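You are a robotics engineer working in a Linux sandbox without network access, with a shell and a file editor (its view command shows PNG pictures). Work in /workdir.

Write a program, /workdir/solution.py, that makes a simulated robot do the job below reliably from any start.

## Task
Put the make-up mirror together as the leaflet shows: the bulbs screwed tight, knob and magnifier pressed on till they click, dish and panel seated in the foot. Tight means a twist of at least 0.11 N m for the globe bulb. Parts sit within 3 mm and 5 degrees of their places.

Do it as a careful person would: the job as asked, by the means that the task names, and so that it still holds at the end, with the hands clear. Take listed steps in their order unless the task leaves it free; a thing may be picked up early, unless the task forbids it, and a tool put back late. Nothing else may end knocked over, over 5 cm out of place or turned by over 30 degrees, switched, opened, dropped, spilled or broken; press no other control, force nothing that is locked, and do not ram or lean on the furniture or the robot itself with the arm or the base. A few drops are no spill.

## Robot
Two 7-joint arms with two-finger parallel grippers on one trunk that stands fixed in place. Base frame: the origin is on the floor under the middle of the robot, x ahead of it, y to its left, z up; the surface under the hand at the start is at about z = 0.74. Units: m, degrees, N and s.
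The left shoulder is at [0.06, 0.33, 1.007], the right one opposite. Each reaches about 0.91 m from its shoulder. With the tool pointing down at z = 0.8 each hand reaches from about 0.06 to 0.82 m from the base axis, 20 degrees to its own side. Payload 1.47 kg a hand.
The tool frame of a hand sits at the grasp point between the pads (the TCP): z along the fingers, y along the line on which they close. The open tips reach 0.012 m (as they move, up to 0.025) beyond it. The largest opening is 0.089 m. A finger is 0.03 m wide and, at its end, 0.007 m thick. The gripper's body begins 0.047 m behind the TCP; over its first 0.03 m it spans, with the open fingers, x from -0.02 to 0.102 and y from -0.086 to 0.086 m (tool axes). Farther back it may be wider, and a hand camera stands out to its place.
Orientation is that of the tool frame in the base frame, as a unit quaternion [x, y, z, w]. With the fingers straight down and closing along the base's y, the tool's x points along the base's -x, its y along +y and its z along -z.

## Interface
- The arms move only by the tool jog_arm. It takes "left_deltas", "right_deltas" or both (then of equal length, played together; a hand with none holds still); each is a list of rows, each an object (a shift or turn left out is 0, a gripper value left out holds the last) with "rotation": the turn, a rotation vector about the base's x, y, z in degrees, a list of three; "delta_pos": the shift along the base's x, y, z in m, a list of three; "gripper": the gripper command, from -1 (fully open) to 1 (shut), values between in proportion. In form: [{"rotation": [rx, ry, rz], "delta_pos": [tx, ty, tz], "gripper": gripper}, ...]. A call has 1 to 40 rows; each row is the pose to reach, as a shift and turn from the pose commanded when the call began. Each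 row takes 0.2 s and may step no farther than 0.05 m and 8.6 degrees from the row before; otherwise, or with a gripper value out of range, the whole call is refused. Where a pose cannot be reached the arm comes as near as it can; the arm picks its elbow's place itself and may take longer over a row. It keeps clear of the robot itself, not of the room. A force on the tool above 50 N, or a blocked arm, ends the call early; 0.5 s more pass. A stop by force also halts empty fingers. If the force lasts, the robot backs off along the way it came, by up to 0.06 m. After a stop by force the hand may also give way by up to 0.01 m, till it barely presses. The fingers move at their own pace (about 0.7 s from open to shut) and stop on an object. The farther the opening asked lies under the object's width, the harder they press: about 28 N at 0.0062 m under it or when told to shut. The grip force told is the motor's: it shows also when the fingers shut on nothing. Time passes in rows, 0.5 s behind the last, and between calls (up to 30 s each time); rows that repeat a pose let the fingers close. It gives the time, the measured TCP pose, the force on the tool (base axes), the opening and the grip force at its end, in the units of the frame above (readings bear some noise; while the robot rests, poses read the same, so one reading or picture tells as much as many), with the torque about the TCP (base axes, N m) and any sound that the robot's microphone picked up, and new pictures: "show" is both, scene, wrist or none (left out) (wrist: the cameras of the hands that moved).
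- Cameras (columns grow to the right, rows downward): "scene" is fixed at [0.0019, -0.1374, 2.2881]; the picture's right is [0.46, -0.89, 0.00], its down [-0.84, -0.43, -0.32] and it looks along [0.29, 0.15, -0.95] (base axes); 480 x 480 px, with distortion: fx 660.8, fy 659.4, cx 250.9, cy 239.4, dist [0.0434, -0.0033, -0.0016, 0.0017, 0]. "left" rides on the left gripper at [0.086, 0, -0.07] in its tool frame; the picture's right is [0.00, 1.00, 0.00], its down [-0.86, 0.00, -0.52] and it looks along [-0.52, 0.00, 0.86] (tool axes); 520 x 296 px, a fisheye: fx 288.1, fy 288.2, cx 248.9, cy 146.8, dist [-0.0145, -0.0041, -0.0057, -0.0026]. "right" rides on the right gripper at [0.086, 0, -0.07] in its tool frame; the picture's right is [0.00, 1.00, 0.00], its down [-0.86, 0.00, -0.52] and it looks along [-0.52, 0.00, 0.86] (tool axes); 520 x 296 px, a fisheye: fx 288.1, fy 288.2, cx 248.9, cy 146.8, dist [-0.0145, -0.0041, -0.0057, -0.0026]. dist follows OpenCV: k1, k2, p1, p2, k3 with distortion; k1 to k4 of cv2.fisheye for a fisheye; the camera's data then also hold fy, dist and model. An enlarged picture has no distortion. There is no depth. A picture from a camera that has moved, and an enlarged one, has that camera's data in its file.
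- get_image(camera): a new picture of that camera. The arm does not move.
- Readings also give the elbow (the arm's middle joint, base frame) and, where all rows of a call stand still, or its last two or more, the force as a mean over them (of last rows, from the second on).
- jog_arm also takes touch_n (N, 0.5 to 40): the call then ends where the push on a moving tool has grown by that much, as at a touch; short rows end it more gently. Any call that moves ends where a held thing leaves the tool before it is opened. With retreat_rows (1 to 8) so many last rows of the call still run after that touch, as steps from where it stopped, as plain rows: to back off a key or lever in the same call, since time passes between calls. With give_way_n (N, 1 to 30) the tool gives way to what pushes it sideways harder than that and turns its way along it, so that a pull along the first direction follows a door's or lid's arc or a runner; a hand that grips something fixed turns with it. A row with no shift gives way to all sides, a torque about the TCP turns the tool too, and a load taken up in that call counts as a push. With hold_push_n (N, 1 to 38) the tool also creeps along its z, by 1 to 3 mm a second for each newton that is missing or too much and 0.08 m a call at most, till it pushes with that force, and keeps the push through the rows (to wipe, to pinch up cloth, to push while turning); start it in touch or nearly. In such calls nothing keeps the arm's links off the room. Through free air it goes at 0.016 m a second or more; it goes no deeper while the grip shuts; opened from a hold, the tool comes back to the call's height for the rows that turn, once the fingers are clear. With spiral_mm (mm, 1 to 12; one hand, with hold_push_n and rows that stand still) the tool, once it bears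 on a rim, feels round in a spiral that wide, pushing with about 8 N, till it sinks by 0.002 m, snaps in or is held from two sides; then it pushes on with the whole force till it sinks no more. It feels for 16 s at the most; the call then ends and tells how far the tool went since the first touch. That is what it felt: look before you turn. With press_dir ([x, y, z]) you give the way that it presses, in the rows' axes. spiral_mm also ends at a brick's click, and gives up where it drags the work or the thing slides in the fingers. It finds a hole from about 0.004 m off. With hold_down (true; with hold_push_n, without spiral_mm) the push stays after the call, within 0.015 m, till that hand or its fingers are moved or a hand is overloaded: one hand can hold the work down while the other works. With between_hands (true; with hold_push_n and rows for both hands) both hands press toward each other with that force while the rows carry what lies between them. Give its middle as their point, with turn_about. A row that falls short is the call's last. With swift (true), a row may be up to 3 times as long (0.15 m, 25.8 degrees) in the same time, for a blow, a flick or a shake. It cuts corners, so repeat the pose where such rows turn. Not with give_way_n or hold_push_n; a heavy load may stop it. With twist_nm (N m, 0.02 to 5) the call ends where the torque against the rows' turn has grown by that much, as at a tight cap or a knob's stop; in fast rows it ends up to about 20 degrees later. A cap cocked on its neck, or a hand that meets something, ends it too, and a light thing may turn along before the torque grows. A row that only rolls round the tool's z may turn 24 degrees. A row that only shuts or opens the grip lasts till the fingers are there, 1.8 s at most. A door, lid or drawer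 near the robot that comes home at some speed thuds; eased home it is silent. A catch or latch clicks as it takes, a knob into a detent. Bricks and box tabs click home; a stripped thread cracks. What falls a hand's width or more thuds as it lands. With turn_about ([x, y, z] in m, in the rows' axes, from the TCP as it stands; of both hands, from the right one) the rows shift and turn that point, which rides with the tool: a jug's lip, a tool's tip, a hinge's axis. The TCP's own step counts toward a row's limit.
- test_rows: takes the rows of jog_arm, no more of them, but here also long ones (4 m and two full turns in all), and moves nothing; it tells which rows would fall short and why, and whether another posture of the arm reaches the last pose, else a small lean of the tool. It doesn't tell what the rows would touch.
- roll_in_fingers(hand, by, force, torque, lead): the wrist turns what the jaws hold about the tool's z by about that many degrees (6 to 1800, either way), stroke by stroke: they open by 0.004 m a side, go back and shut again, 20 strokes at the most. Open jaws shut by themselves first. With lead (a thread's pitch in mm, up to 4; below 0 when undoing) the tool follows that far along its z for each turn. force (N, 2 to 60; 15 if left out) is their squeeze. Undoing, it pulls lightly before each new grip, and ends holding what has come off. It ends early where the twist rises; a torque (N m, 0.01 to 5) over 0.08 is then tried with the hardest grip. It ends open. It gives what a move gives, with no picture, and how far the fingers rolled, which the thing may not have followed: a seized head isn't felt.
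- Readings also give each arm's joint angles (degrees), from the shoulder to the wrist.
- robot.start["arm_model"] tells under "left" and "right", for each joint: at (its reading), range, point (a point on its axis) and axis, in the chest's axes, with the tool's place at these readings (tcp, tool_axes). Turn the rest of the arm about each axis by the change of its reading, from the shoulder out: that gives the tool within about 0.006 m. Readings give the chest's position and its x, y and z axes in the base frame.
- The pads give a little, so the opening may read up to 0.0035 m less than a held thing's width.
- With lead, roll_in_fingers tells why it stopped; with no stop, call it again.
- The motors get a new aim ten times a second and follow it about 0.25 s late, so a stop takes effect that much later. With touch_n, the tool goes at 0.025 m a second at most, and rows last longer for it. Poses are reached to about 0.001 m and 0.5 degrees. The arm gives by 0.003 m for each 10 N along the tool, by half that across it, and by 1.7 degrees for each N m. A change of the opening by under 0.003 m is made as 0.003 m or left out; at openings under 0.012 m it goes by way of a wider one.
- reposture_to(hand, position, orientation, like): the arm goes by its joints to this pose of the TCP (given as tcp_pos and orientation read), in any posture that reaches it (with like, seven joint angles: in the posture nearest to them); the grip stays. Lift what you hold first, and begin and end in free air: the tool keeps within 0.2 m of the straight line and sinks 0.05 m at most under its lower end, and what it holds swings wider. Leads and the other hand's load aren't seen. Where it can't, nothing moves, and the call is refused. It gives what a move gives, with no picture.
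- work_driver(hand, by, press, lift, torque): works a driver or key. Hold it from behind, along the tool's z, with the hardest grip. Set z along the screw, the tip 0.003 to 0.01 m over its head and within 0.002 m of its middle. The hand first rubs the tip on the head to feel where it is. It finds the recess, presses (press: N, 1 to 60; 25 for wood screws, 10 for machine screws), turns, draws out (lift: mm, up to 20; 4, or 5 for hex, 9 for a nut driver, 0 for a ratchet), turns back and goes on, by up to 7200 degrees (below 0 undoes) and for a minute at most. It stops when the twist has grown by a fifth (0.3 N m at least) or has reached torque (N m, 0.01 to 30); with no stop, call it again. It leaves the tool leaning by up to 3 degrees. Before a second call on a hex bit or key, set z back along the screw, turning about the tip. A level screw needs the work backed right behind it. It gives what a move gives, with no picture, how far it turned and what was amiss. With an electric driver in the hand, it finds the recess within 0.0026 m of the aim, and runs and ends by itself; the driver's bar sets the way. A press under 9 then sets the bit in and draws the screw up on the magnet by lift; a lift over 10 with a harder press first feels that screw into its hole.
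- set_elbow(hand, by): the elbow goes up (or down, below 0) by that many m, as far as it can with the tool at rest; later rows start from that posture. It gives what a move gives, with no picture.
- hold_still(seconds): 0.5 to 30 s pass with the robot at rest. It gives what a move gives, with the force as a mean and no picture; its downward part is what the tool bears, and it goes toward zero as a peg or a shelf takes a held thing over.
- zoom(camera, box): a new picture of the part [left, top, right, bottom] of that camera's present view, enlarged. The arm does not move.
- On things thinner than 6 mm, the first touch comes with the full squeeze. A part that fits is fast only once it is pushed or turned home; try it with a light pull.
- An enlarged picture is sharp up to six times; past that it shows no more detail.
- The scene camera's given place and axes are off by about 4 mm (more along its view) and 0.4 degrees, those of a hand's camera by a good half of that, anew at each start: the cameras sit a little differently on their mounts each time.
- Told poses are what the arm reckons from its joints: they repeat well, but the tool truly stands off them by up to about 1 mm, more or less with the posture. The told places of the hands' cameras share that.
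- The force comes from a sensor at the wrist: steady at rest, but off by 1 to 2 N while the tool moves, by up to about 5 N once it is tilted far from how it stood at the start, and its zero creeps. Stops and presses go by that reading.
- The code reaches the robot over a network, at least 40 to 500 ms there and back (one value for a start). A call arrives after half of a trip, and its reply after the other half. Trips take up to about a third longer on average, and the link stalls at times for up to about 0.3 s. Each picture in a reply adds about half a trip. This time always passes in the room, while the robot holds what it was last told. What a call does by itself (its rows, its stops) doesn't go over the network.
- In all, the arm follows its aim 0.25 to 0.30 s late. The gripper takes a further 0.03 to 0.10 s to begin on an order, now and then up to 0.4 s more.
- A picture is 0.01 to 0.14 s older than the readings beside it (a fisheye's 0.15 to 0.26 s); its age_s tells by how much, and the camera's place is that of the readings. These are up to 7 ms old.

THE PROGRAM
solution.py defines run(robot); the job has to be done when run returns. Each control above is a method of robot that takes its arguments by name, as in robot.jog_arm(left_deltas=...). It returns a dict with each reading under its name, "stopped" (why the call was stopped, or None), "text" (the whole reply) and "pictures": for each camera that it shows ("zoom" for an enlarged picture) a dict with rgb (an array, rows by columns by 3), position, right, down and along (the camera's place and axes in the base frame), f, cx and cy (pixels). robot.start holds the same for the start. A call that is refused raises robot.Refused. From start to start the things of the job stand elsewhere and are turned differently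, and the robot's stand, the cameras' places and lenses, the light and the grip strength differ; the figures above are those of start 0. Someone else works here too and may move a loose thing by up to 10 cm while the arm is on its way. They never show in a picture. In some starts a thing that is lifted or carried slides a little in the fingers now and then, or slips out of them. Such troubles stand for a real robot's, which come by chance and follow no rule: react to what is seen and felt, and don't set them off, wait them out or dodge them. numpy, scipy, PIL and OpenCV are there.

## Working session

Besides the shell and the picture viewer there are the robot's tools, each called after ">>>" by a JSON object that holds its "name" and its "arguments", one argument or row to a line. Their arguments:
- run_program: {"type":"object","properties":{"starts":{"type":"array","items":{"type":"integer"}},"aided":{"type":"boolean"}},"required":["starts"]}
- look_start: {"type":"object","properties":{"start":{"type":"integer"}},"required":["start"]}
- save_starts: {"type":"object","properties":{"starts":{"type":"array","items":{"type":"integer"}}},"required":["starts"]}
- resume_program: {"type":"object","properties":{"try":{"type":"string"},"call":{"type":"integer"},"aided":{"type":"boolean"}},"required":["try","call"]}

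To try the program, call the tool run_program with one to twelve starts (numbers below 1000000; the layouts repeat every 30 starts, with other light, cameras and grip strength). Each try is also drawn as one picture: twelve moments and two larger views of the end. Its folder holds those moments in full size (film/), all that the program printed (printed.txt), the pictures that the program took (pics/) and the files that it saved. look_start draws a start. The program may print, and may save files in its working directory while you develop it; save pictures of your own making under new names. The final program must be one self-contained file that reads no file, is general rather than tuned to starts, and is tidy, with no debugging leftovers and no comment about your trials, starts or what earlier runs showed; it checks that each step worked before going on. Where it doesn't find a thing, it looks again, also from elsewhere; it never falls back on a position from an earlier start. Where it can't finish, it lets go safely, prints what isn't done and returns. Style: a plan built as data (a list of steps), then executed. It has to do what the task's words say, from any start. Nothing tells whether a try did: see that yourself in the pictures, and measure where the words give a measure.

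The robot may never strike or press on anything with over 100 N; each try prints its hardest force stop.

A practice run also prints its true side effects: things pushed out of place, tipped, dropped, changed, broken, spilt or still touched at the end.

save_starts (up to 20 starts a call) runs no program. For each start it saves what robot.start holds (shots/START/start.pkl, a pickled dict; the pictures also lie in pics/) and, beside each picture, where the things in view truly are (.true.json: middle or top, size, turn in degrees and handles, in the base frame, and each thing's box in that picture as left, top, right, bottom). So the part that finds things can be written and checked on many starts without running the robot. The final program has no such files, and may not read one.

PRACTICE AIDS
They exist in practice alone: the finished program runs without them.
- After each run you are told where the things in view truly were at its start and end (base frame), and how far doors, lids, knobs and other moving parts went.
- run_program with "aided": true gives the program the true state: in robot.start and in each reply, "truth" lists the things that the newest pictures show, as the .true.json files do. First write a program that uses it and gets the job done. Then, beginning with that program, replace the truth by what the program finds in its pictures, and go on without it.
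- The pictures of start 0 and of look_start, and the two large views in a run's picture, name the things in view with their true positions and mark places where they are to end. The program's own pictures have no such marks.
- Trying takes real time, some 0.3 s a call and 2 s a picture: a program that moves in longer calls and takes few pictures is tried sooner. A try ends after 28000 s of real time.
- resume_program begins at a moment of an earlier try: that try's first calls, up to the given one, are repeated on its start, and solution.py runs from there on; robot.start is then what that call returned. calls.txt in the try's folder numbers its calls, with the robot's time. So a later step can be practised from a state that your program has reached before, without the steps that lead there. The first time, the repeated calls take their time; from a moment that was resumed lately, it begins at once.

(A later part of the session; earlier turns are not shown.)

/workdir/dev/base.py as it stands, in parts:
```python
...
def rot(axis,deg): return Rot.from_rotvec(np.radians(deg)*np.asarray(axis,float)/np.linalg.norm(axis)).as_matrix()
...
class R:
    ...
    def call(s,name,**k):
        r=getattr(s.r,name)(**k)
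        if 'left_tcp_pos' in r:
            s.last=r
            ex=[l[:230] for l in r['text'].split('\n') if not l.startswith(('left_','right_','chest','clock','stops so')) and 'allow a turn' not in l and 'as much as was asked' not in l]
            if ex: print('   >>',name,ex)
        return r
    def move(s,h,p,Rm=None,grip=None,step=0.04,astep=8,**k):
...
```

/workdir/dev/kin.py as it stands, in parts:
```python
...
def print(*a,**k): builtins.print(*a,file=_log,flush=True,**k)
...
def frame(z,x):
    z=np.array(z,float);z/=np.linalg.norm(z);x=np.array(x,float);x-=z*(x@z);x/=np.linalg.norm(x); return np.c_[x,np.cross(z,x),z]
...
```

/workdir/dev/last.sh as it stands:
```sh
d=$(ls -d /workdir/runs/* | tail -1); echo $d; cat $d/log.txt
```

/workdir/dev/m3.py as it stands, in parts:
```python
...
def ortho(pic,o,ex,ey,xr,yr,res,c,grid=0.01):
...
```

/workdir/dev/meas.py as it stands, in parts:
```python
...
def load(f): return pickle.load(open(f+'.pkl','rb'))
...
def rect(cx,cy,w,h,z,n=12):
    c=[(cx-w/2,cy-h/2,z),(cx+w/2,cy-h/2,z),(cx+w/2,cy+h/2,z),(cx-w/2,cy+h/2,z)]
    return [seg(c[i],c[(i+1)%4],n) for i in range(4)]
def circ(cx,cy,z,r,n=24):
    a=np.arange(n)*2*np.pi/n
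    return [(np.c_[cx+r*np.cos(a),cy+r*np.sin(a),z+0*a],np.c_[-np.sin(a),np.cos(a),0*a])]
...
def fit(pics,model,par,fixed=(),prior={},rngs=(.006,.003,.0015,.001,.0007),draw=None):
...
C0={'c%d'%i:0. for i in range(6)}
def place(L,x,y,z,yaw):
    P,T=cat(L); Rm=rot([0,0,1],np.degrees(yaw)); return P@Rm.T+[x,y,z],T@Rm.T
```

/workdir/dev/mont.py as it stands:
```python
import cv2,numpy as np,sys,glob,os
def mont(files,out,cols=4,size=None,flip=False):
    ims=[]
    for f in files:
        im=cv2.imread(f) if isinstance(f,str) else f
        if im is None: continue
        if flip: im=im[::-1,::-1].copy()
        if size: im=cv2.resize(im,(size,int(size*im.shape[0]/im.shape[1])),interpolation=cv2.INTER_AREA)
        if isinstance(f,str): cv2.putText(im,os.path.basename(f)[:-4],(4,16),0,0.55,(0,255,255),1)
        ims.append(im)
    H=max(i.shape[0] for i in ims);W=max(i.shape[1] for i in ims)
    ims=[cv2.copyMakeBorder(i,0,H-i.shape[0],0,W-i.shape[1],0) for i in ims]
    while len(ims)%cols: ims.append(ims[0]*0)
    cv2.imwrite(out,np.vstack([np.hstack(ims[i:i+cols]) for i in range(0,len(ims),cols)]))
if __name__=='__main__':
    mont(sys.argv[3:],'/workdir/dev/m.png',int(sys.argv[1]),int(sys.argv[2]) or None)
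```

```bash
cd /workdir; sh dev/last.sh
```

```text
/workdir/runs/013_start0
grip 0.042 191.7 r [0.4471, 0.0335, 0.8958] F [0.3, -0.4, 0.3] T [0.02, 0.06, 0.08] w 0.042 0.0 
grip 0.000 193.6 r [0.4361, 0.0341, 0.8955] F [-0.3, -1.2, 0.2] T [0.02, 0.02, 0.08] w 0.0328 27.8 
0 0 [0.01, 0.11, 0.08] [0.7, -0.1, 0.3] 47.8 0.0328
0 1 [0.03, 0.05, 0.07] [0.5, -0.2, 0.2] 57.5 0.0328
0 2 [0.02, 0.1, 0.06] [0.4, -0.6, 0.5] 67.7 0.0328
0 3 [0.02, 0.14, 0.07] [0.1, -0.6, 0.3] 77.6 0.0328
0 4 [0.03, 0.1, 0.07] [0.6, -0.4, 0.9] 87.1 0.0328
0 5 [0.02, 0.06, 0.04] [0.7, -0.5, 0.5] 97.3 0.0328
0 6 [0.02, 0.01, 0.08] [0.3, -0.5, 0.7] 107.1 0.0328
0 7 [0.02, 0.03, 0.1] [0.1, -1.0, 0.5] 117.0 0.0328
0 8 [0.0, 0.01, 0.08] [0.4, -0.9, 0.1] 126.9 0.0328
0 9 [0.03, 0.08, 0.09] [0.4, -0.7, 0.5] 136.9 0.0328
0 10 [0.01, 0.06, 0.09] [-0.3, -1.3, 2.9] 146.7 0.0328
0 11 [0.01, -0.07, 0.06] [0.0, -1.3, 2.7] 156.4 0.0328
      bulb [0.458, 0.034, 0.896] -90.0 90 [0.874, 0.918]
grip 0.042 207.7 r [0.4369, 0.0343, 0.8958] F [0.4, -0.5, 0.2] T [0.02, 0.03, 0.09] w 0.0424 0.0 
grip 0.000 213.4 r [0.4372, 0.0345, 0.8953] F [-0.1, -1.4, 0.1] T [0.0, 0.09, 0.09] w 0.0328 28.1 
1 0 [0.04, 0.07, 0.07] [0.5, -0.3, 0.1] 47.3 0.0328
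1 1 [0.03, 0.09, 0.08] [-0.5, -1.0, 0.1] 57.3 0.0328
1 2 [0.01, 0.13, 0.08] [-0.7, -1.8, 0.1] 67.3 0.0328
1 3 [0.01, 0.1, 0.07] [-0.6, -1.3, 0.0] 77.4 0.0328
1 4 [0.02, 0.14, 0.05] [-0.5, -1.2, 0.2] 87.1 0.0328
1 5 [0.03, 0.12, 0.05] [-0.7, -1.5, 0.2] 96.9 0.0328
1 6 [0.01, 0.09, 0.08] [-0.9, -2.1, 0.0] 107.0 0.0328
1 7 [0.01, 0.06, 0.08] [-2.0, -2.5, 0.4] 116.7 0.0328
1 8 [0.03, 0.04, 0.07] [0.0, -1.4, 0.3] 126.6 0.0328
1 9 [0.0, 0.05, 0.09] [-0.3, -1.5, 3.0] 136.7 0.0328
1 10 [0.01, 0.07, 0.13] [-2.1, -3.3, 4.3] 146.7 0.0328
1 11 [-0.01, 0.02, 0.1] [-0.4, -1.8, 3.0] 156.8 0.0328
      bulb [0.459, 0.034, 0.896] 88.0 90 [0.879, 0.913]
grip 0.042 228.3 r [0.4385, 0.0347, 0.8961] F [0.4, -0.3, 0.2] T [0.02, 0.03, 0.07] w 0.0424 0.1 
grip 0.000 234.0 r [0.4386, 0.034, 0.8957] F [0.1, 0.4, 0.2] T [0.01, 0.08, 0.08] w 0.0328 27.5 
2 0 [0.03, 0.08, 0.07] [0.2, -0.3, 0.0] 47.5 0.0328
2 1 [0.03, -0.01, 0.08] [0.4, -0.3, 0.1] 57.1 0.0328
2 2 [0.02, 0.03, 0.04] [0.3, -0.3, 0.0] 67.1 0.0328
2 3 [0.02, 0.02, 0.07] [0.6, -0.3, 0.3] 76.8 0.0328
2 4 [0.02, 0.03, 0.06] [0.4, -0.2, 0.5] 87.1 0.0328
2 5 [0.03, 0.03, 0.05] [0.3, -0.4, 0.4] 97.0 0.0328
2 6 [0.03, 0.01, 0.07] [-1.1, -1.5, 0.9] 106.7 0.0328
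2 7 [0.0, 0.01, 0.05] [0.0, -0.4, 0.3] 116.8 0.0328
2 8 [0.01, 0.05, 0.06] [-0.7, -1.7, 3.0] 126.9 0.0328
2 9 [0.0, -0.08, 0.03] [-0.6, -1.4, 2.8] 136.7 0.0328
2 10 [0.0, 0.01, 0.07] [-2.0, -2.6, 3.8] 146.4 0.0328
2 11 [-0.01, -0.05, 0.04] [-0.5, -1.3, 3.2] 156.6 0.0328
      bulb [0.46, 0.034, 0.896] 90.0 90 [0.873, 0.919]
grip 0.042 248.1 r [0.44, 0.0344, 0.8956] F [0.5, -0.3, 0.2] T [0.02, 0.03, 0.07] w 0.0424 0.1 
grip 0.000 253.2 r [0.4398, 0.0339, 0.8957] F [0.0, -0.2, 0.1] T [0.02, 0.01, 0.06] w 0.0328 27.8 
3 0 [0.02, -0.03, 0.06] [0.4, -0.4, 0.1] 47.3 0.0328
3 1 [0.03, -0.02, 0.05] [0.5, -0.1, 0.1] 57.5 0.0328
3 2 [0.0, 0.01, 0.07] [0.1, -0.3, 0.1] 67.4 0.0328
3 3 [0.02, -0.04, 0.07] [0.3, 0.0, 0.2] 77.2 0.0328
3 4 [0.01, -0.02, 0.07] [0.2, -0.5, 0.1] 86.9 0.0328
3 5 [0.02, 0.02, 0.03] [0.4, -0.3, 0.4] 97.0 0.0328
3 6 [0.01, 0.04, 0.03] [0.2, -0.4, 0.4] 106.7 0.0328
3 7 [0.02, 0.03, 0.04] [0.2, -0.3, 0.2] 116.5 0.0328
3 8 [0.02, -0.01, 0.05] [0.4, -0.3, 0.3] 126.6 0.0328
3 9 [0.02, -0.01, 0.02] [0.3, -0.1, 0.5] 136.4 0.0328
3 10 [0.02, 0.04, 0.02] [-0.1, -0.7, 0.4] 146.2 0.0328
3 11 [0.01, -0.04, 0.04] [-1.3, -1.9, 0.7] 156.2 0.0328
      bulb [0.461, 0.034, 0.896] -90.0 90 [0.874, 0.918]
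grip 0.042 267.3 r [0.4408, 0.0341, 0.8958] F [0.5, -0.1, 0.1] T [0.02, 0.03, 0.04] w 0.042 0.0 
grip 0.000 273.0 r [0.4407, 0.0344, 0.8957] F [0.3, -0.8, 0.2] T [0.01, 0.09, 0.03] w 0.0328 27.2 
4 0 [0.0, 0.02, 0.0] [1.1, -0.1, 0.1] 47.2 0.0328
4 1 [0.02, 0.19, 0.07] [-0.3, -0.7, 0.4] 57.2 0.0328
4 2 [0.0, -0.03, 0.04] [0.5, 0.0, 0.3] 67.0 0.0328
4 3 [0.02, 0.09, 0.0] [0.0, -0.6, 0.1] 76.9 0.0328
4 4 [0.04, 0.03, 0.03] [-0.4, -0.6, 0.2] 86.8 0.0328
4 5 [0.0, 0.06, 0.05] [-0.3, -0.7, 0.2] 96.9 0.0328
4 6 [-0.02, 0.09, 0.04] [0.0, -0.5, 0.4] 106.9 0.0328
4 7 [-0.15, 0.04, 0.07] [0.3, -0.4, 0.4] 116.4 0.0328
4 8 [-0.54, 0.05, 0.03] [-0.2, -1.1, 3.3] 125.7 0.0328
4 9 [-0.33, 0.09, 0.1] [0.4, -1.0, 1.1] 136.1 0.0324
4 10 [-0.63, 0.0, 0.06] [0.3, -0.5, 0.9] 145.6 0.032
4 11 [-0.51, 0.03, 0.06] [0.5, -0.3, 0.2] 155.5 0.0328
      bulb [0.462, 0.034, 0.896] -90.0 90 [0.874, 0.918]
grip 0.042 287.9 r [0.4419, 0.0339, 0.8962] F [0.2, -0.2, 0.2] T [0.02, 0.03, 0.06] w 0.0424 0.1 
grip 0.000 292.8 r [0.4422, 0.0343, 0.8957] F [0.4, -0.4, 0.2] T [0.02, 0.07, 0.05] w 0.0328 28.0 
```

```bash
cd /workdir; cat dev/base.py dev/kin.py > solution.py; cat >> solution.py <<'E'
def tb(a,S):
    r=a.call('get_image',camera='right')
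    for t in r['truth']:
        if 'bulb' in t['name'] and np.linalg.norm(np.array(t['centre'])-S)<0.06: print('      bulb',t['centre'],t['yaw'],t['tilt'],t['foot_top_z'])
def run(robot):
    a=R(robot); h='right'
    S=np.array([0.476,0.12-0.086,0.896]); R0=frame([1,0,0],[0,0,1]); X=np.array([1.,0,0])
    def F(tag): r=a.last; print('  ',tag,r['right_tcp_pos'],r['right_wrist_force'],r['right_torque'][0],'STOP' if r['stopped'] else '')
    for roll,off,tl in ((-120,0,0),(-240,0,0),(-60,0,0),(-120,.002,0),(-120,.004,0),(-120,0,6),(-120,0,12)):
        print('trial',roll,off,tl)
        Rt=rot([0,0,1],tl); Rm=Rt@rot(X,roll)@R0
        T=S+[0,0,off]; tcp=lambda d:T+d*X-Rm[:,2]*0.0475
        a.move(h,tcp(-0.008),Rm)
        a.move(h,tcp(0.012),step=.002,touch_n=3); F('touch')
        p=a.cmd[h][0]+0.002*X
        ang=0
        for d in (0,15,30,45):
            a.move(h,p); 
            ang+=d; a.move(h,p,Rt@rot(X,roll+ang)@R0); F('push %d'%ang)
            a.move(h,p-0.005*X); F('pull')
            if a.last['right_wrist_force'][0]>2.5: break
        a.move(h,p-0.002*X); a.move(h,p-0.002*X,Rt@rot(X,roll-20)@R0); a.move(h,p-0.005*X); F('undone')
        if a.last['right_wrist_force'][0]>2.5:
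            a.move(h,p-0.004*X,Rt@rot(X,roll-80)@R0); F('undone more')
        a.move(h,p-0.015*X,touch_n=8); F('out'); 
E
```

```text
(no output)
```

>>> {"name": "resume_program", "arguments": {
  "try": "011_start0",
  "call": 77,
  "aided": true
}}

```text
start 0: the program ran to its end; ended at 249 s after 105 calls; force stops 0; side effects: vm panel is still touched; vm bulb0 is still touched; picture: runs/014_start0/film.png
truly, at the start (base frame, m): mirror foot middle [0.395, 0.127, 0.762], turned -104.0 degrees; mirror panel middle [0.377, 0.424, 0.782], turned -68.0 degrees; pink ring dish middle [0.362, -0.177, 0.756], turned 0.0 degrees; globe bulb middle [0.312, -0.049, 0.771], turned 90.0 degrees; globe bulb middle [0.374, -0.049, 0.771], turned 90.0 degrees; globe bulb middle [0.436, -0.049, 0.771], turned 90.0 degrees; globe bulb middle [0.539, -0.135, 0.756], turned 175.0 degrees; globe bulb middle [0.433, -0.317, 0.756], turned -161.0 degrees; globe bulb middle [0.436, -0.106, 0.771], turned 90.0 degrees; dimmer knob middle [0.296, -0.177, 0.752], turned 90.0 degrees; round magnifier middle [0.449, -0.189, 0.751], turned -53.0 degrees; mirror leaflet middle [0.73, 0.202, 0.873], turned -85.0 degrees; blue parts tray middle [0.374, -0.121, 0.749], turned -90.0 degrees; foam mirror rest middle [0.39, 0.43, 0.755], turned -68.0 degrees
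truly, at the end (base frame, m): mirror foot middle [0.476, 0.12, 0.762], turned -86.0 degrees; mirror panel middle [0.486, 0.122, 0.883], turned -86.0 degrees; pink ring dish middle [0.362, -0.177, 0.756], turned 0.0 degrees; globe bulb middle [0.463, 0.029, 0.894], turned 102.0 degrees; globe bulb middle [0.374, -0.049, 0.771], turned 90.0 degrees; globe bulb middle [0.436, -0.049, 0.771], turned 90.0 degrees; globe bulb middle [0.539, -0.135, 0.756], turned 175.0 degrees; globe bulb middle [0.433, -0.317, 0.756], turned -161.0 degrees; globe bulb middle [0.436, -0.106, 0.771], turned 90.0 degrees; dimmer knob middle [0.448, 0.082, 0.786], turned 106.0 degrees; round magnifier middle [0.449, -0.189, 0.751], turned -53.0 degrees; blue parts tray middle [0.374, -0.121, 0.749], turned -90.0 degrees; mirror leaflet middle [0.73, 0.202, 0.873], turned -85.0 degrees; foam mirror rest middle [0.39, 0.43, 0.755], turned -67.0 degrees
```

```bash
cd /workdir; sh dev/last.sh | grep -v MOVE
```

```text
/workdir/runs/014_start0
trial -120 0 0
   touch [0.4311, 0.0338, 0.8957] [-0.2, -0.5, -0.2] 0.01 STOP
   push 0 [0.4314, 0.0336, 0.8959] [-2.1, 0.6, -3.0] 0.02 
   pull [0.43, 0.0335, 0.8963] [1.2, 0.7, -3.3] 0.02 
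   push 15 [0.4313, 0.0336, 0.8961] [-1.9, 0.4, -1.8] 0.01 
   pull [0.4294, 0.0333, 0.8963] [0.5, -0.4, -1.0] 0.03 
   push 45 [0.4316, 0.0337, 0.896] [-2.6, -0.2, 0.2] 0.01 
   pull [0.4305, 0.0332, 0.8958] [4.0, 0.4, -2.1] 0.02 
   undone [0.4277, 0.0334, 0.8961] [0.4, -0.4, -0.1] 0.02 
   out [0.4173, 0.0335, 0.8963] [0.4, -0.6, -0.1] 0.02 
trial -240 0 0
   touch [0.431, 0.0337, 0.8961] [0.2, -0.1, -0.8] 0.02 STOP
   push 0 [0.4312, 0.0337, 0.8962] [-4.0, -1.8, -1.1] 0.01 
   pull [0.4299, 0.0335, 0.8961] [4.5, 2.6, -4.4] 0.0 
   undone [0.428, 0.0338, 0.8965] [0.4, -0.4, -0.3] 0.02 
   out [0.4181, 0.0337, 0.8964] [0.5, -0.4, -0.2] 0.02 
trial -60 0 0
   >> jog_arm ['right hand out of reach, approached as far as the arm can: row 12 (row 12: joint 7 at its end (1 is at the shoulder); short by 0.002 m and 9.0 degrees)']
   touch [0.4295, 0.0334, 0.8971] [0.2, -0.6, 0.1] 0.02 STOP
   >> jog_arm ['right hand out of reach, approached as far as the arm can: row 1 (row 1: joint 7 at its end (1 is at the shoulder); short by 0.0 m and 6.0 degrees)']
   push 0 [0.4298, 0.0334, 0.897] [-3.8, -1.8, -0.3] 0.03 
   pull [0.4274, 0.0342, 0.8988] [0.3, -0.5, 0.0] 0.02 
   push 15 [0.4301, 0.0335, 0.8977] [-6.3, -2.9, 0.1] 0.01 
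   pull [0.4273, 0.0345, 0.8984] [0.5, -0.1, 0.2] 0.01 
   push 45 [0.4304, 0.0334, 0.8967] [-4.0, -1.5, -0.3] 0.02 
   pull [0.4291, 0.0334, 0.897] [3.2, -0.5, -3.6] -0.02 
   >> jog_arm ['right hand out of reach, approached as far as the arm can: row 7 (row 7: joint 7 at its end (1 is at the shoulder); short by 0.0 m and 5.0 degrees)']
   undone [0.4274, 0.0335, 0.8981] [0.8, -0.7, -3.0] 0.02 
   >> jog_arm ['right hand out of reach, approached as far as the arm can: row 1 (row 1: joint 7 at its end (1 is at the shoulder); short by 0.007 m and 0.0 degrees)']
   out [0.4246, 0.0348, 0.8993] [0.4, -0.4, 0.1] 0.02 
trial -120 0.002 0
   >> jog_arm ['right hand out of reach, approached as far as the arm can: row 1 (row 1: joint 7 at its end (1 is at the shoulder); short by 0.001 m and 8.0 degrees)']
   touch [0.4298, 0.0335, 0.8982] [-0.2, -1.3, -1.2] 0.02 STOP
   >> jog_arm ['right hand out of reach, approached as far as the arm can: row 1 (row 1: joint 7 at its end (1 is at the shoulder); short by 0.0 m and 7.0 degrees)']
   push 0 [0.4302, 0.0338, 0.8986] [-4.3, -3.5, -0.9] 0.03 
   pull [0.429, 0.034, 0.8986] [2.5, -2.0, -3.6] 0.01 
   push 15 [0.4313, 0.0341, 0.8988] [-3.9, -4.1, -2.3] 0.01 
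   pull [0.4296, 0.0336, 0.8989] [3.4, -2.2, -4.8] 0.01 
   >> jog_arm ['right hand out of reach, approached as far as the arm can: row 3 (row 3: joint 7 at its end (1 is at the shoulder); short by 0.0 m and 6.0 degrees)']
   undone [0.4299, 0.0345, 0.8991] [0.1, -3.4, -3.2] 0.01 
   >> jog_arm ['right hand out of reach, approached as far as the arm can: row 1 (row 1: joint 7 at its end (1 is at the shoulder); short by 0.01 m and 0.0 degrees)']
   out [0.4299, 0.0345, 0.8991] [0.1, -3.3, -3.1] 0.01 
trial -120 0.004 0
   touch [0.432, 0.0345, 0.8993] [-0.3, -2.9, -3.2] 0.01 STOP
   >> jog_arm ['right hand out of reach, approached as far as the arm can: row 3 (row 3: joint 7 at its end (1 is at the shoulder); short by 0.0 m and 3.0 degrees)']
   push 0 [0.4329, 0.0351, 0.9001] [-2.0, -3.6, -3.3] 0.42 
   >> jog_arm ['right hand out of reach, approached as far as the arm can: row 1 (row 1: joint 7 at its end (1 is at the shoulder); short by 0.005 m and 0.0 degrees)']
   pull [0.4328, 0.0351, 0.9001] [-1.9, -3.5, -3.2] 0.39 
   push 15 [0.4353, 0.0351, 0.8996] [-7.7, -4.5, -2.6] -0.01 
   pull [0.4341, 0.0348, 0.8998] [0.4, -2.0, -6.2] -0.01 
   push 45 [0.4355, 0.0358, 0.8996] [-6.4, -4.8, -4.8] -0.01 
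   pull [0.4344, 0.0353, 0.8999] [0.2, -3.2, -6.6] 0.0 
   push 90 [0.4361, 0.036, 0.8995] [-4.5, -2.3, -5.4] 0.0 
   pull [0.4346, 0.0357, 0.8999] [2.5, 0.0, -8.3] 0.04 
   >> jog_arm ['right hand out of reach, approached as far as the arm can: row 12 (row 12: joint 7 at its end (1 is at the shoulder); short by 0.0 m and 4.0 degrees)']
   undone [0.4349, 0.0352, 0.9006] [-1.6, -2.5, -5.8] 0.01 
   >> jog_arm ['right hand out of reach, approached as far as the arm can: row 1 (row 1: joint 7 at its end (1 is at the shoulder); short by 0.01 m and 0.0 degrees)']
   out [0.4349, 0.0352, 0.9006] [-1.2, -2.7, -5.9] 0.01 
trial -120 0 6
   touch [0.4369, 0.0317, 0.8989] [-1.0, 1.0, -2.2] 0.02 STOP
   >> jog_arm ["right hand out of reach, approached as far as the arm can: row 5 (row 5: the arm would meet the robot's body; short by 0.0 m and 6.0 degrees)"]
   push 0 [0.4379, 0.0315, 0.8999] [-2.0, 1.7, 1.6] 0.5 
   >> jog_arm ["right hand out of reach, approached as far as the arm can: row 1 (row 1: the arm would meet the robot's body; short by 0.005 m and 0.0 degrees)"]
   pull [0.4379, 0.0315, 0.8999] [-2.0, 1.6, 1.7] 0.49 
   push 15 [0.4407, 0.0311, 0.8991] [-7.6, -0.6, 2.9] 0.07 
   pull [0.4392, 0.0311, 0.8992] [-0.1, 2.2, -0.1] 0.01 
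   push 45 [0.4408, 0.0309, 0.8985] [-6.6, 0.0, 0.6] 0.02 
   pull [0.4392, 0.031, 0.8985] [0.6, 2.4, -1.3] 0.0 
   push 90 [0.4413, 0.0314, 0.8978] [-3.8, 2.2, -1.1] 0.01 
   pull [0.44, 0.0312, 0.8978] [3.6, 4.6, -3.9] 0.01 
   >> jog_arm ["right hand out of reach, approached as far as the arm can: row 12 (row 12: the arm would meet the robot's body; short by 0.0 m and 4.0 degrees)"]
   undone [0.439, 0.0308, 0.8989] [-0.7, 1.6, -0.5] 0.02 
   >> jog_arm ["right hand out of reach, approached as far as the arm can: row 1 (row 1: the arm would meet the robot's body; short by 0.01 m and 0.0 degrees)"]
   out [0.4389, 0.0308, 0.8988] [-0.7, 1.5, 0.2] 0.02 
trial -120 0 12
   touch [0.4378, 0.0224, 0.8957] [0.0, -0.2, 0.1] 0.01 STOP
   >> jog_arm ["right hand out of reach, approached as far as the arm can: row 5 (row 5: the arm would meet the robot's body; short by 0.0 m and 7.0 degrees)"]
   push 0 [0.4383, 0.0234, 0.8951] [-2.3, 1.6, 0.1] 0.02 
   >> jog_arm ["right hand out of reach, approached as far as the arm can: row 1 (row 1: the arm would meet the robot's body; short by 0.004 m and 0.0 degrees)"]
   pull [0.4383, 0.0234, 0.8951] [-2.2, 1.5, 0.1] 0.01 
   push 15 [0.441, 0.0242, 0.8956] [-6.7, 1.5, 1.7] 0.04 
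   pull [0.4385, 0.0228, 0.8953] [-1.2, 1.2, 0.2] 0.01 
   push 45 [0.4414, 0.0241, 0.8957] [-6.4, 1.3, 1.4] 0.02 
   pull [0.4386, 0.0227, 0.8958] [-1.5, 0.3, 0.2] 0.0 
   push 90 [0.4417, 0.0243, 0.8957] [-4.2, 2.5, 1.4] 0.02 
   pull [0.4386, 0.0225, 0.8954] [-1.0, 1.6, 0.1] 0.01 
   >> jog_arm ["right hand out of reach, approached as far as the arm can: row 12 (row 12: the arm would meet the robot's body; short by 0.0 m and 3.0 degrees)"]
   >> jog_arm ["right hand out of reach, approached as far as the arm can: row 1 (row 1: the arm would meet the robot's body; short by 0.003 m and 0.0 degrees)"]
   undone [0.4407, 0.0242, 0.8952] [-3.8, 2.5, 0.3] 0.01 
   >> jog_arm ["right hand out of reach, approached as far as the arm can: row 1 (row 1: the arm would meet the robot's body; short by 0.01 m and 0.0 degrees)"]
   out [0.4407, 0.0242, 0.8952] [-3.9, 2.4, 0.3] 0.01 
```

```bash
cd /workdir; cat > dev/m4.py <<'E'
exec(open('/workdir/dev/m3.py').read().split("if __name__")[0])
ims=[]
for n,ax in(('-1_-90',1),('0.25_-90',1),('1_-90',1),('0.25_180',0)):
    p,Rm=load('/workdir/runs/005_start0/grippose'+n)
    ims.append(ortho(load('/workdir/runs/005_start0/gripz'+n),p,Rm[:,ax],-Rm[:,2],(-.095,.095) if ax else (-.07,.12),(-.03,.12),.0002,c))
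mont(ims,'/workdir/dev/m.png',2)
E
cd dev; python3 m4.py
```

```text
(no output)
```

View /workdir/dev/m.png

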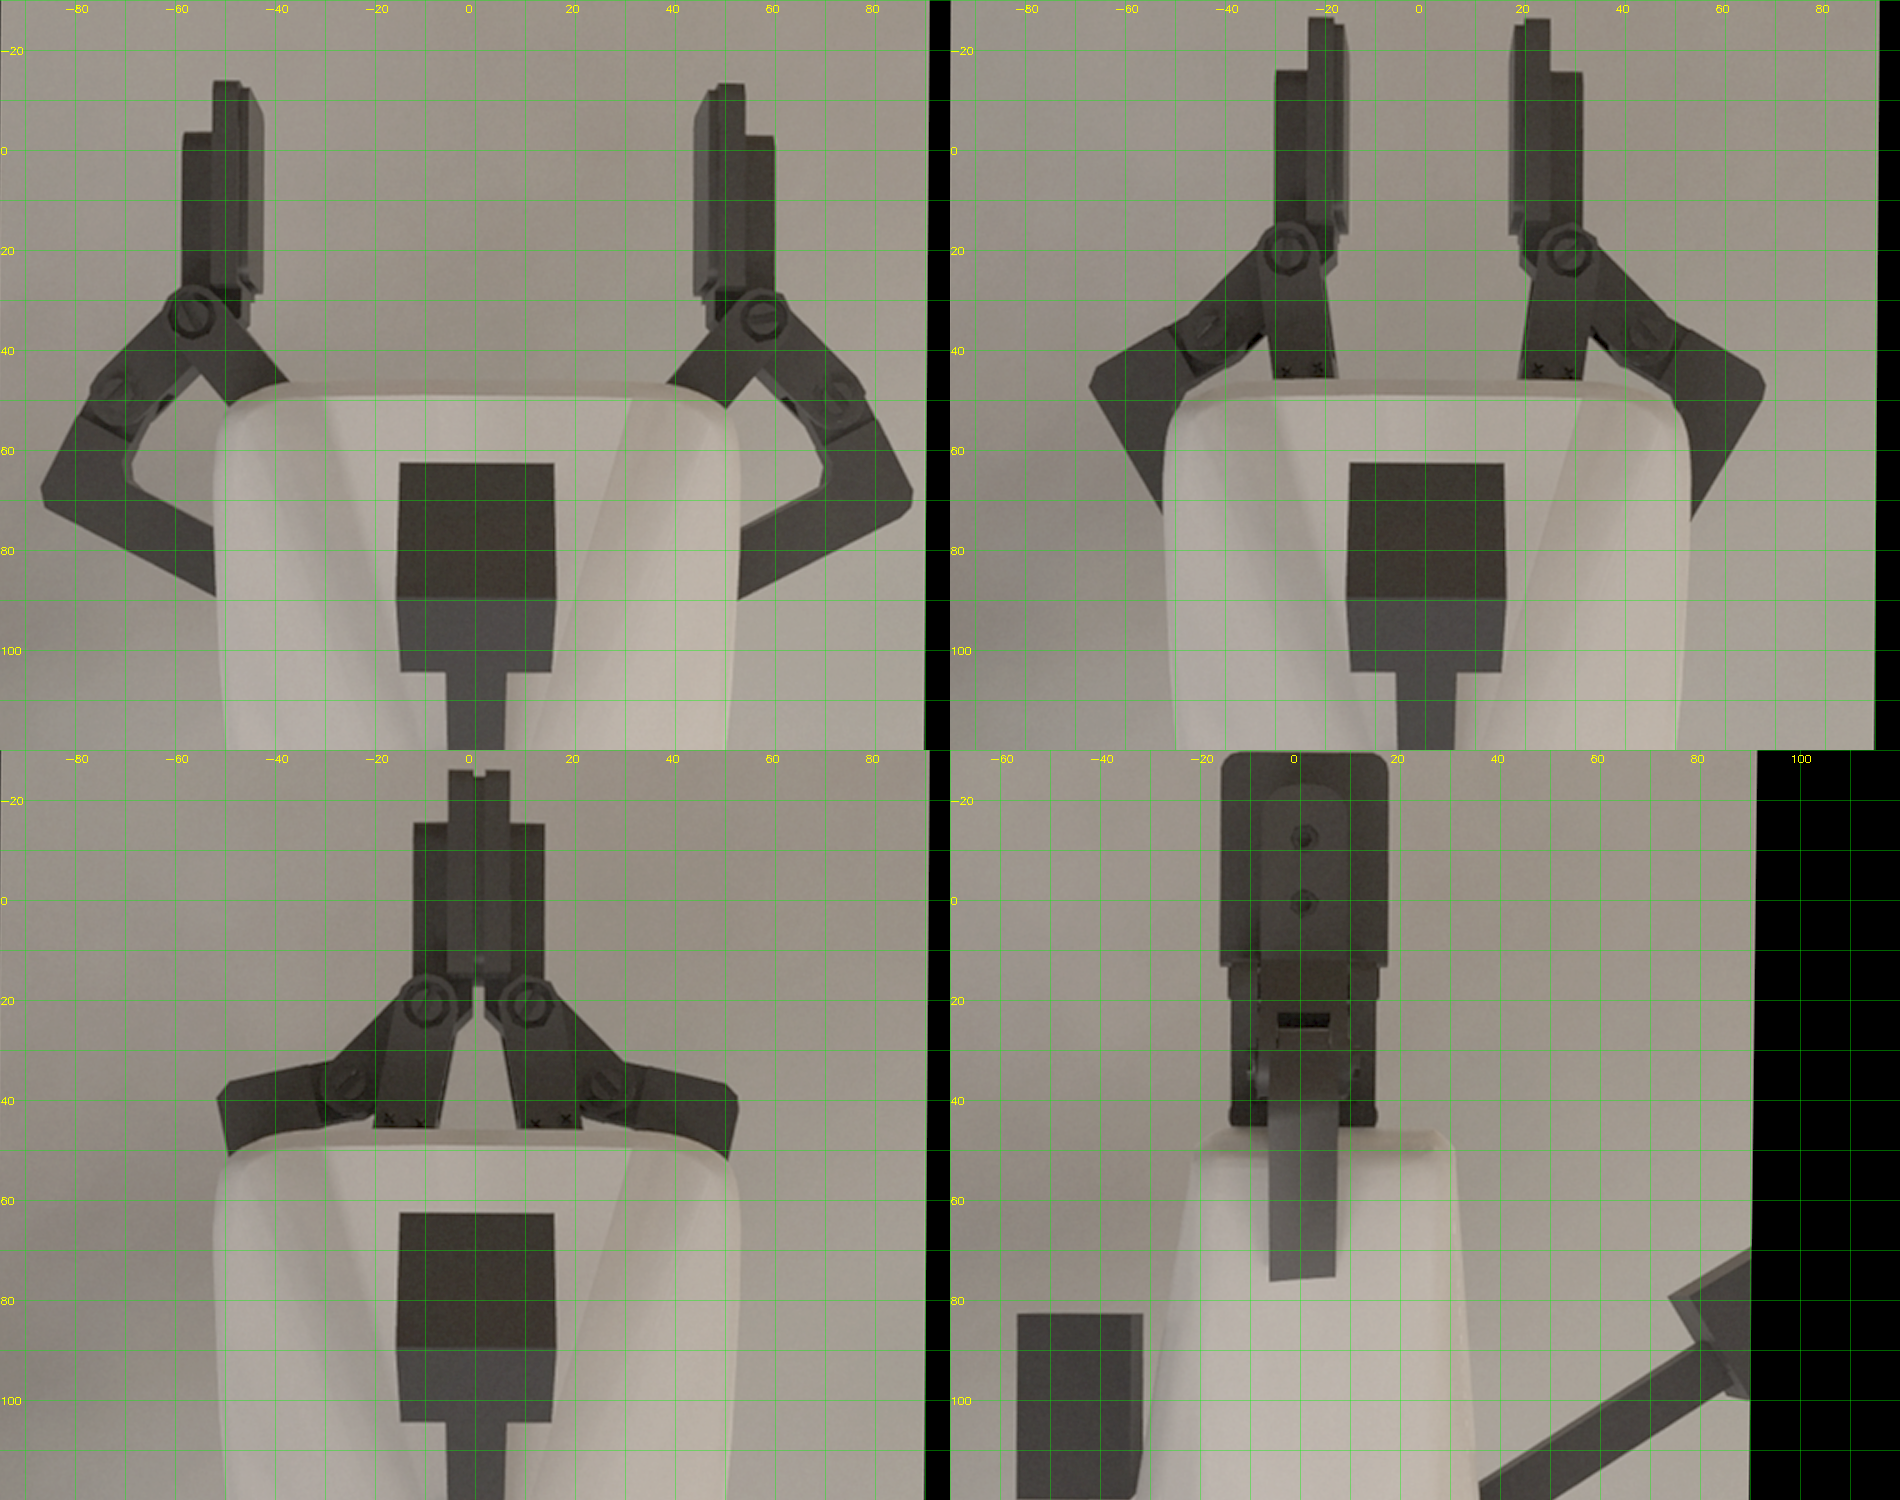

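```bash
cd /workdir; sed -n '/^def run/,$p' runs/005_start0/solution.py; cat dev/m2.py | head -40
```

```text
def run(robot):
    a=R(robot)
    F=np.array([0.395,0.127,0.775]); P=np.array([0.377,0.424,0.786])
    def z(*k):
        try: zoom_on(a,*k)
        except robot.Refused as e: print(k[-1],e)
    for i,(az,t) in enumerate([(180,-25),(180,10),(90,10),(-90,10),(-90,-25)]):
        Rm=tilt(az,t)
        if not goto(a,'left',look_pose(P,0.36,Rm),Rm): continue
        if i==0: print(a.last['text'])
        z('left',P,0.17,f'panel{i}')
        z('left',P+[-0.06,-0.07,0],0.07,f'peg{i}')
        z('left',P+[-0.11,-0.05,0],0.07,f'tab{i}')
        z('left',P+[0.05,-0.07,0],0.03,f'sock{i}')
    goto(a,'left',[0.4,0.4,1.05],tilt(90,0))
    for i,(az,t) in enumerate([(170,-25),(170,10),(90,0),(-90,-10)]):
        Rm=tilt(az,t)
        T=np.array([0.39,-0.17,0.76])
        if not goto(a,'right',look_pose(T,0.28,Rm),Rm): continue
        z('right',T,0.14,f'tray{i}')
        for n,p in dict(dish=[0.362,-0.177,0.756],knob=[0.296,-0.177,0.752],mag=[0.449,-0.189,0.751],b1=[0.539,-0.135,0.756],b2=[0.433,-0.317,0.756],b3=[0.436,-0.106,0.771],hole=[0.374,-0.106,0.76]).items():
            z('right',np.array(p),0.035,f'{n}{i}')
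    goto(a,'right',[0.4,-0.15,1.0],tilt(-90,0))
    Rm=tilt(-90,59)
    goto(a,'left',look_pose([0.4,-0.15,1.08],0.42,Rm),Rm)
    for yaw in (-90,180):
      goto(a,'right',[0.4,-0.15,1.0],tilt(yaw,0))
      for g in (-1,0.25,1):
        r=a.move('right',[0.4,-0.15,1.0],tilt(yaw,0),grip=g); r=a.call('hold_still',seconds=1); print(g,r['right_width'],r['right_finger_force'],r['right_tcp_pos'])
        z('left',np.array([0.4,-0.15,1.12]),0.2,f'grip{g}_{yaw}')
        z('left',np.array([0.4,-0.15,1.04]),0.09,f'gripz{g}_{yaw}')
        a.shot('right',f'own{g}_{yaw}')
        pickle.dump(a.pose('right'),open(f'grippose{g}_{yaw}.pkl','wb'))
exec(open('/workdir/dev/meas.py').read())
pics=[load(f'/workdir/runs/005_start0/{n}{i}') for n in('panel','peg') for i in range(5)]
def panel(p,pic):
    L=rect(0,0,p['w'],p['h'],0,20)+rect(0,p['gy'],p['gw'],p['gh'],0,20)
    for sx in(-1,1):
        for k in range(3): L+=circ(sx*p['sx'],p['sy']+k*p['sp'],p['sz'],p['sr'],12)
    return place(L,p['x'],p['y'],p['z'],p['yaw'])
par=dict(C0,x=.390,y=.4293,z=.786,yaw=np.radians(-68),w=.22,h=.238,gy=0,gw=.124,gh=.21,sx=.086,sy=-.082,sp=.082,sz=.0005,sr=.013)
par=fit(pics,panel,par,rngs=(.007,.005,.004,.003,.0015,.001,.0007),draw='/workdir/dev/m.png')
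```

```bash
cd /workdir/dev; cat > m5.py <<'E'
exec(open('/workdir/dev/m3.py').read().split("if __name__")[0])
pics=[load(f'/workdir/runs/005_start0/{n}{i}') for n in('panel','peg','tab','sock') for i in range(5)]
def panel(p,pic):
    L=rect(0,0,p['w'],p['h'],0,20)+rect(0,p['gy'],p['gw'],p['gh'],0,20)
    for sx in(-1,1):
        for k in range(3): L+=circ(sx*p['sx'],p['sy']+k*p['sp'],p['sz'],p['sr'],16)
    return place(L,p['x'],p['y'],p['z'],p['yaw'])
par=dict(zip(C0,c),x=.3905,y=.4287,z=.788,yaw=np.radians(-67.9),w=.22,h=.24,gy=0,gw=.124,gh=.212,sx=.086,sy=-.08,sp=.08,sz=.0,sr=.013)
par=fit(pics,panel,par,rngs=(.002,.0015,.001,.0007))
cc=np.array([par['c%d'%i] for i in range(6)]); Rp=rot([0,0,1],np.degrees(par['yaw'])); o=np.array([par['x'],par['y'],par['z']])
ims=[ortho(pics[5+i],o,Rp[:,0],Rp[:,1],(.01,.05),(-.095,-.055),.0001,cc,.005) for i in range(5)]
ims+=[ortho(pics[10+i],o-[0,0,.003],Rp[:,0],Rp[:,1],(-.04,.04),(-.16,-.08),.0002,cc,.005) for i in range(5)]
ims+=[ortho(pics[15+i],o,Rp[:,0],Rp[:,1],(.066,.106),(-.02,.02),.0001,cc,.005) for i in range(5)]
for i in range(5): print(Rp.T@(pics[i]['position']-o))
mont(ims,'/workdir/dev/m.png',5)
E
python3 m5.py
```

```text
median 0.21134651209821448 {'c0': -0.00059, 'c1': -0.0014, 'c2': -0.18129, 'c3': -0.00104, 'c4': 0.00078, 'c5': 7e-05, 'x': 0.39778, 'y': 0.4314, 'z': 0.78835, 'yaw': -1.17832, 'w': 0.33714, 'h': 0.36713, 'gy': -4e-05, 'gw': 0.19017, 'gh': 0.32553, 'sx': 0.1322, 'sy': -0.12295, 'sp': 0.12318, 'sz': -9e-05, 'sr': 0.02035}
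[0.0135 0.0126 0.3564]
[0.0893 0.1968 0.27  ]
[ 0.217  -0.1131  0.2695]
[-0.2207  0.0678  0.2703]
[-0.0362 -0.0086  0.3562]
```

View /workdir/dev/m.png

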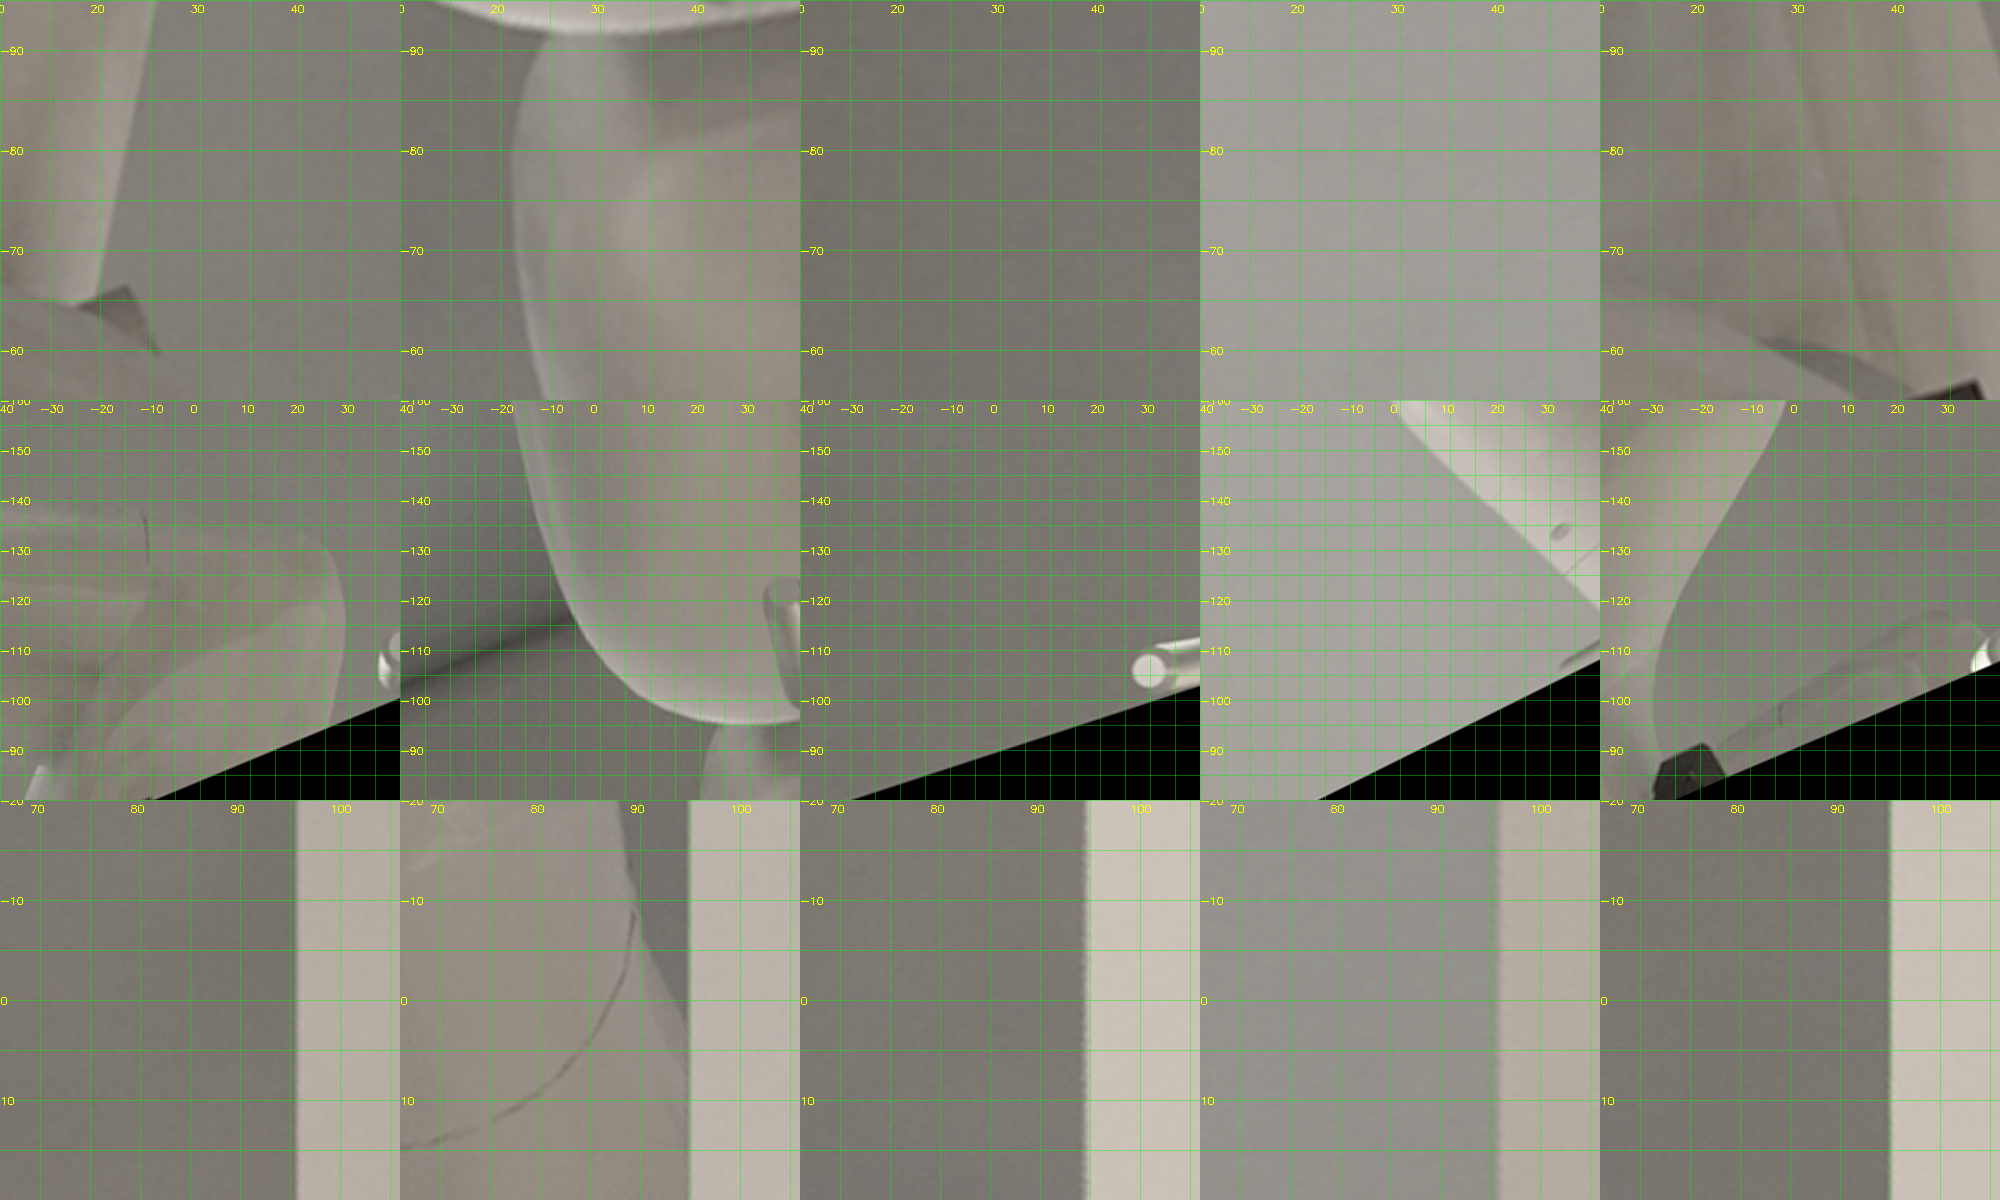

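```bash
cd /workdir/dev; sed -i "s/par=fit(pics,panel,par,rngs/par=fit(pics,panel,par,fixed=('w',),rngs/" m5.py; python3 m5.py
```

```text
median 0.22517235202801855 {'c0': -0.00023, 'c1': -0.00151, 'c2': 0.00732, 'c3': -0.00155, 'c4': 0.00031, 'c5': 0.00025, 'x': 0.39046, 'y': 0.42881, 'z': 0.78736, 'yaw': -1.17869, 'w': 0.22, 'h': 0.23955, 'gy': -3e-05, 'gw': 0.12407, 'gh': 0.21235, 'sx': 0.08631, 'sy': -0.08013, 'sp': 0.08038, 'sz': -5e-05, 'sr': 0.01321}
[0.0139 0.0204 0.3574]
[0.0896 0.2046 0.271 ]
[ 0.2174 -0.1052  0.2705]
[-0.2203  0.0754  0.2713]
[-0.0358 -0.0008  0.3572]
```

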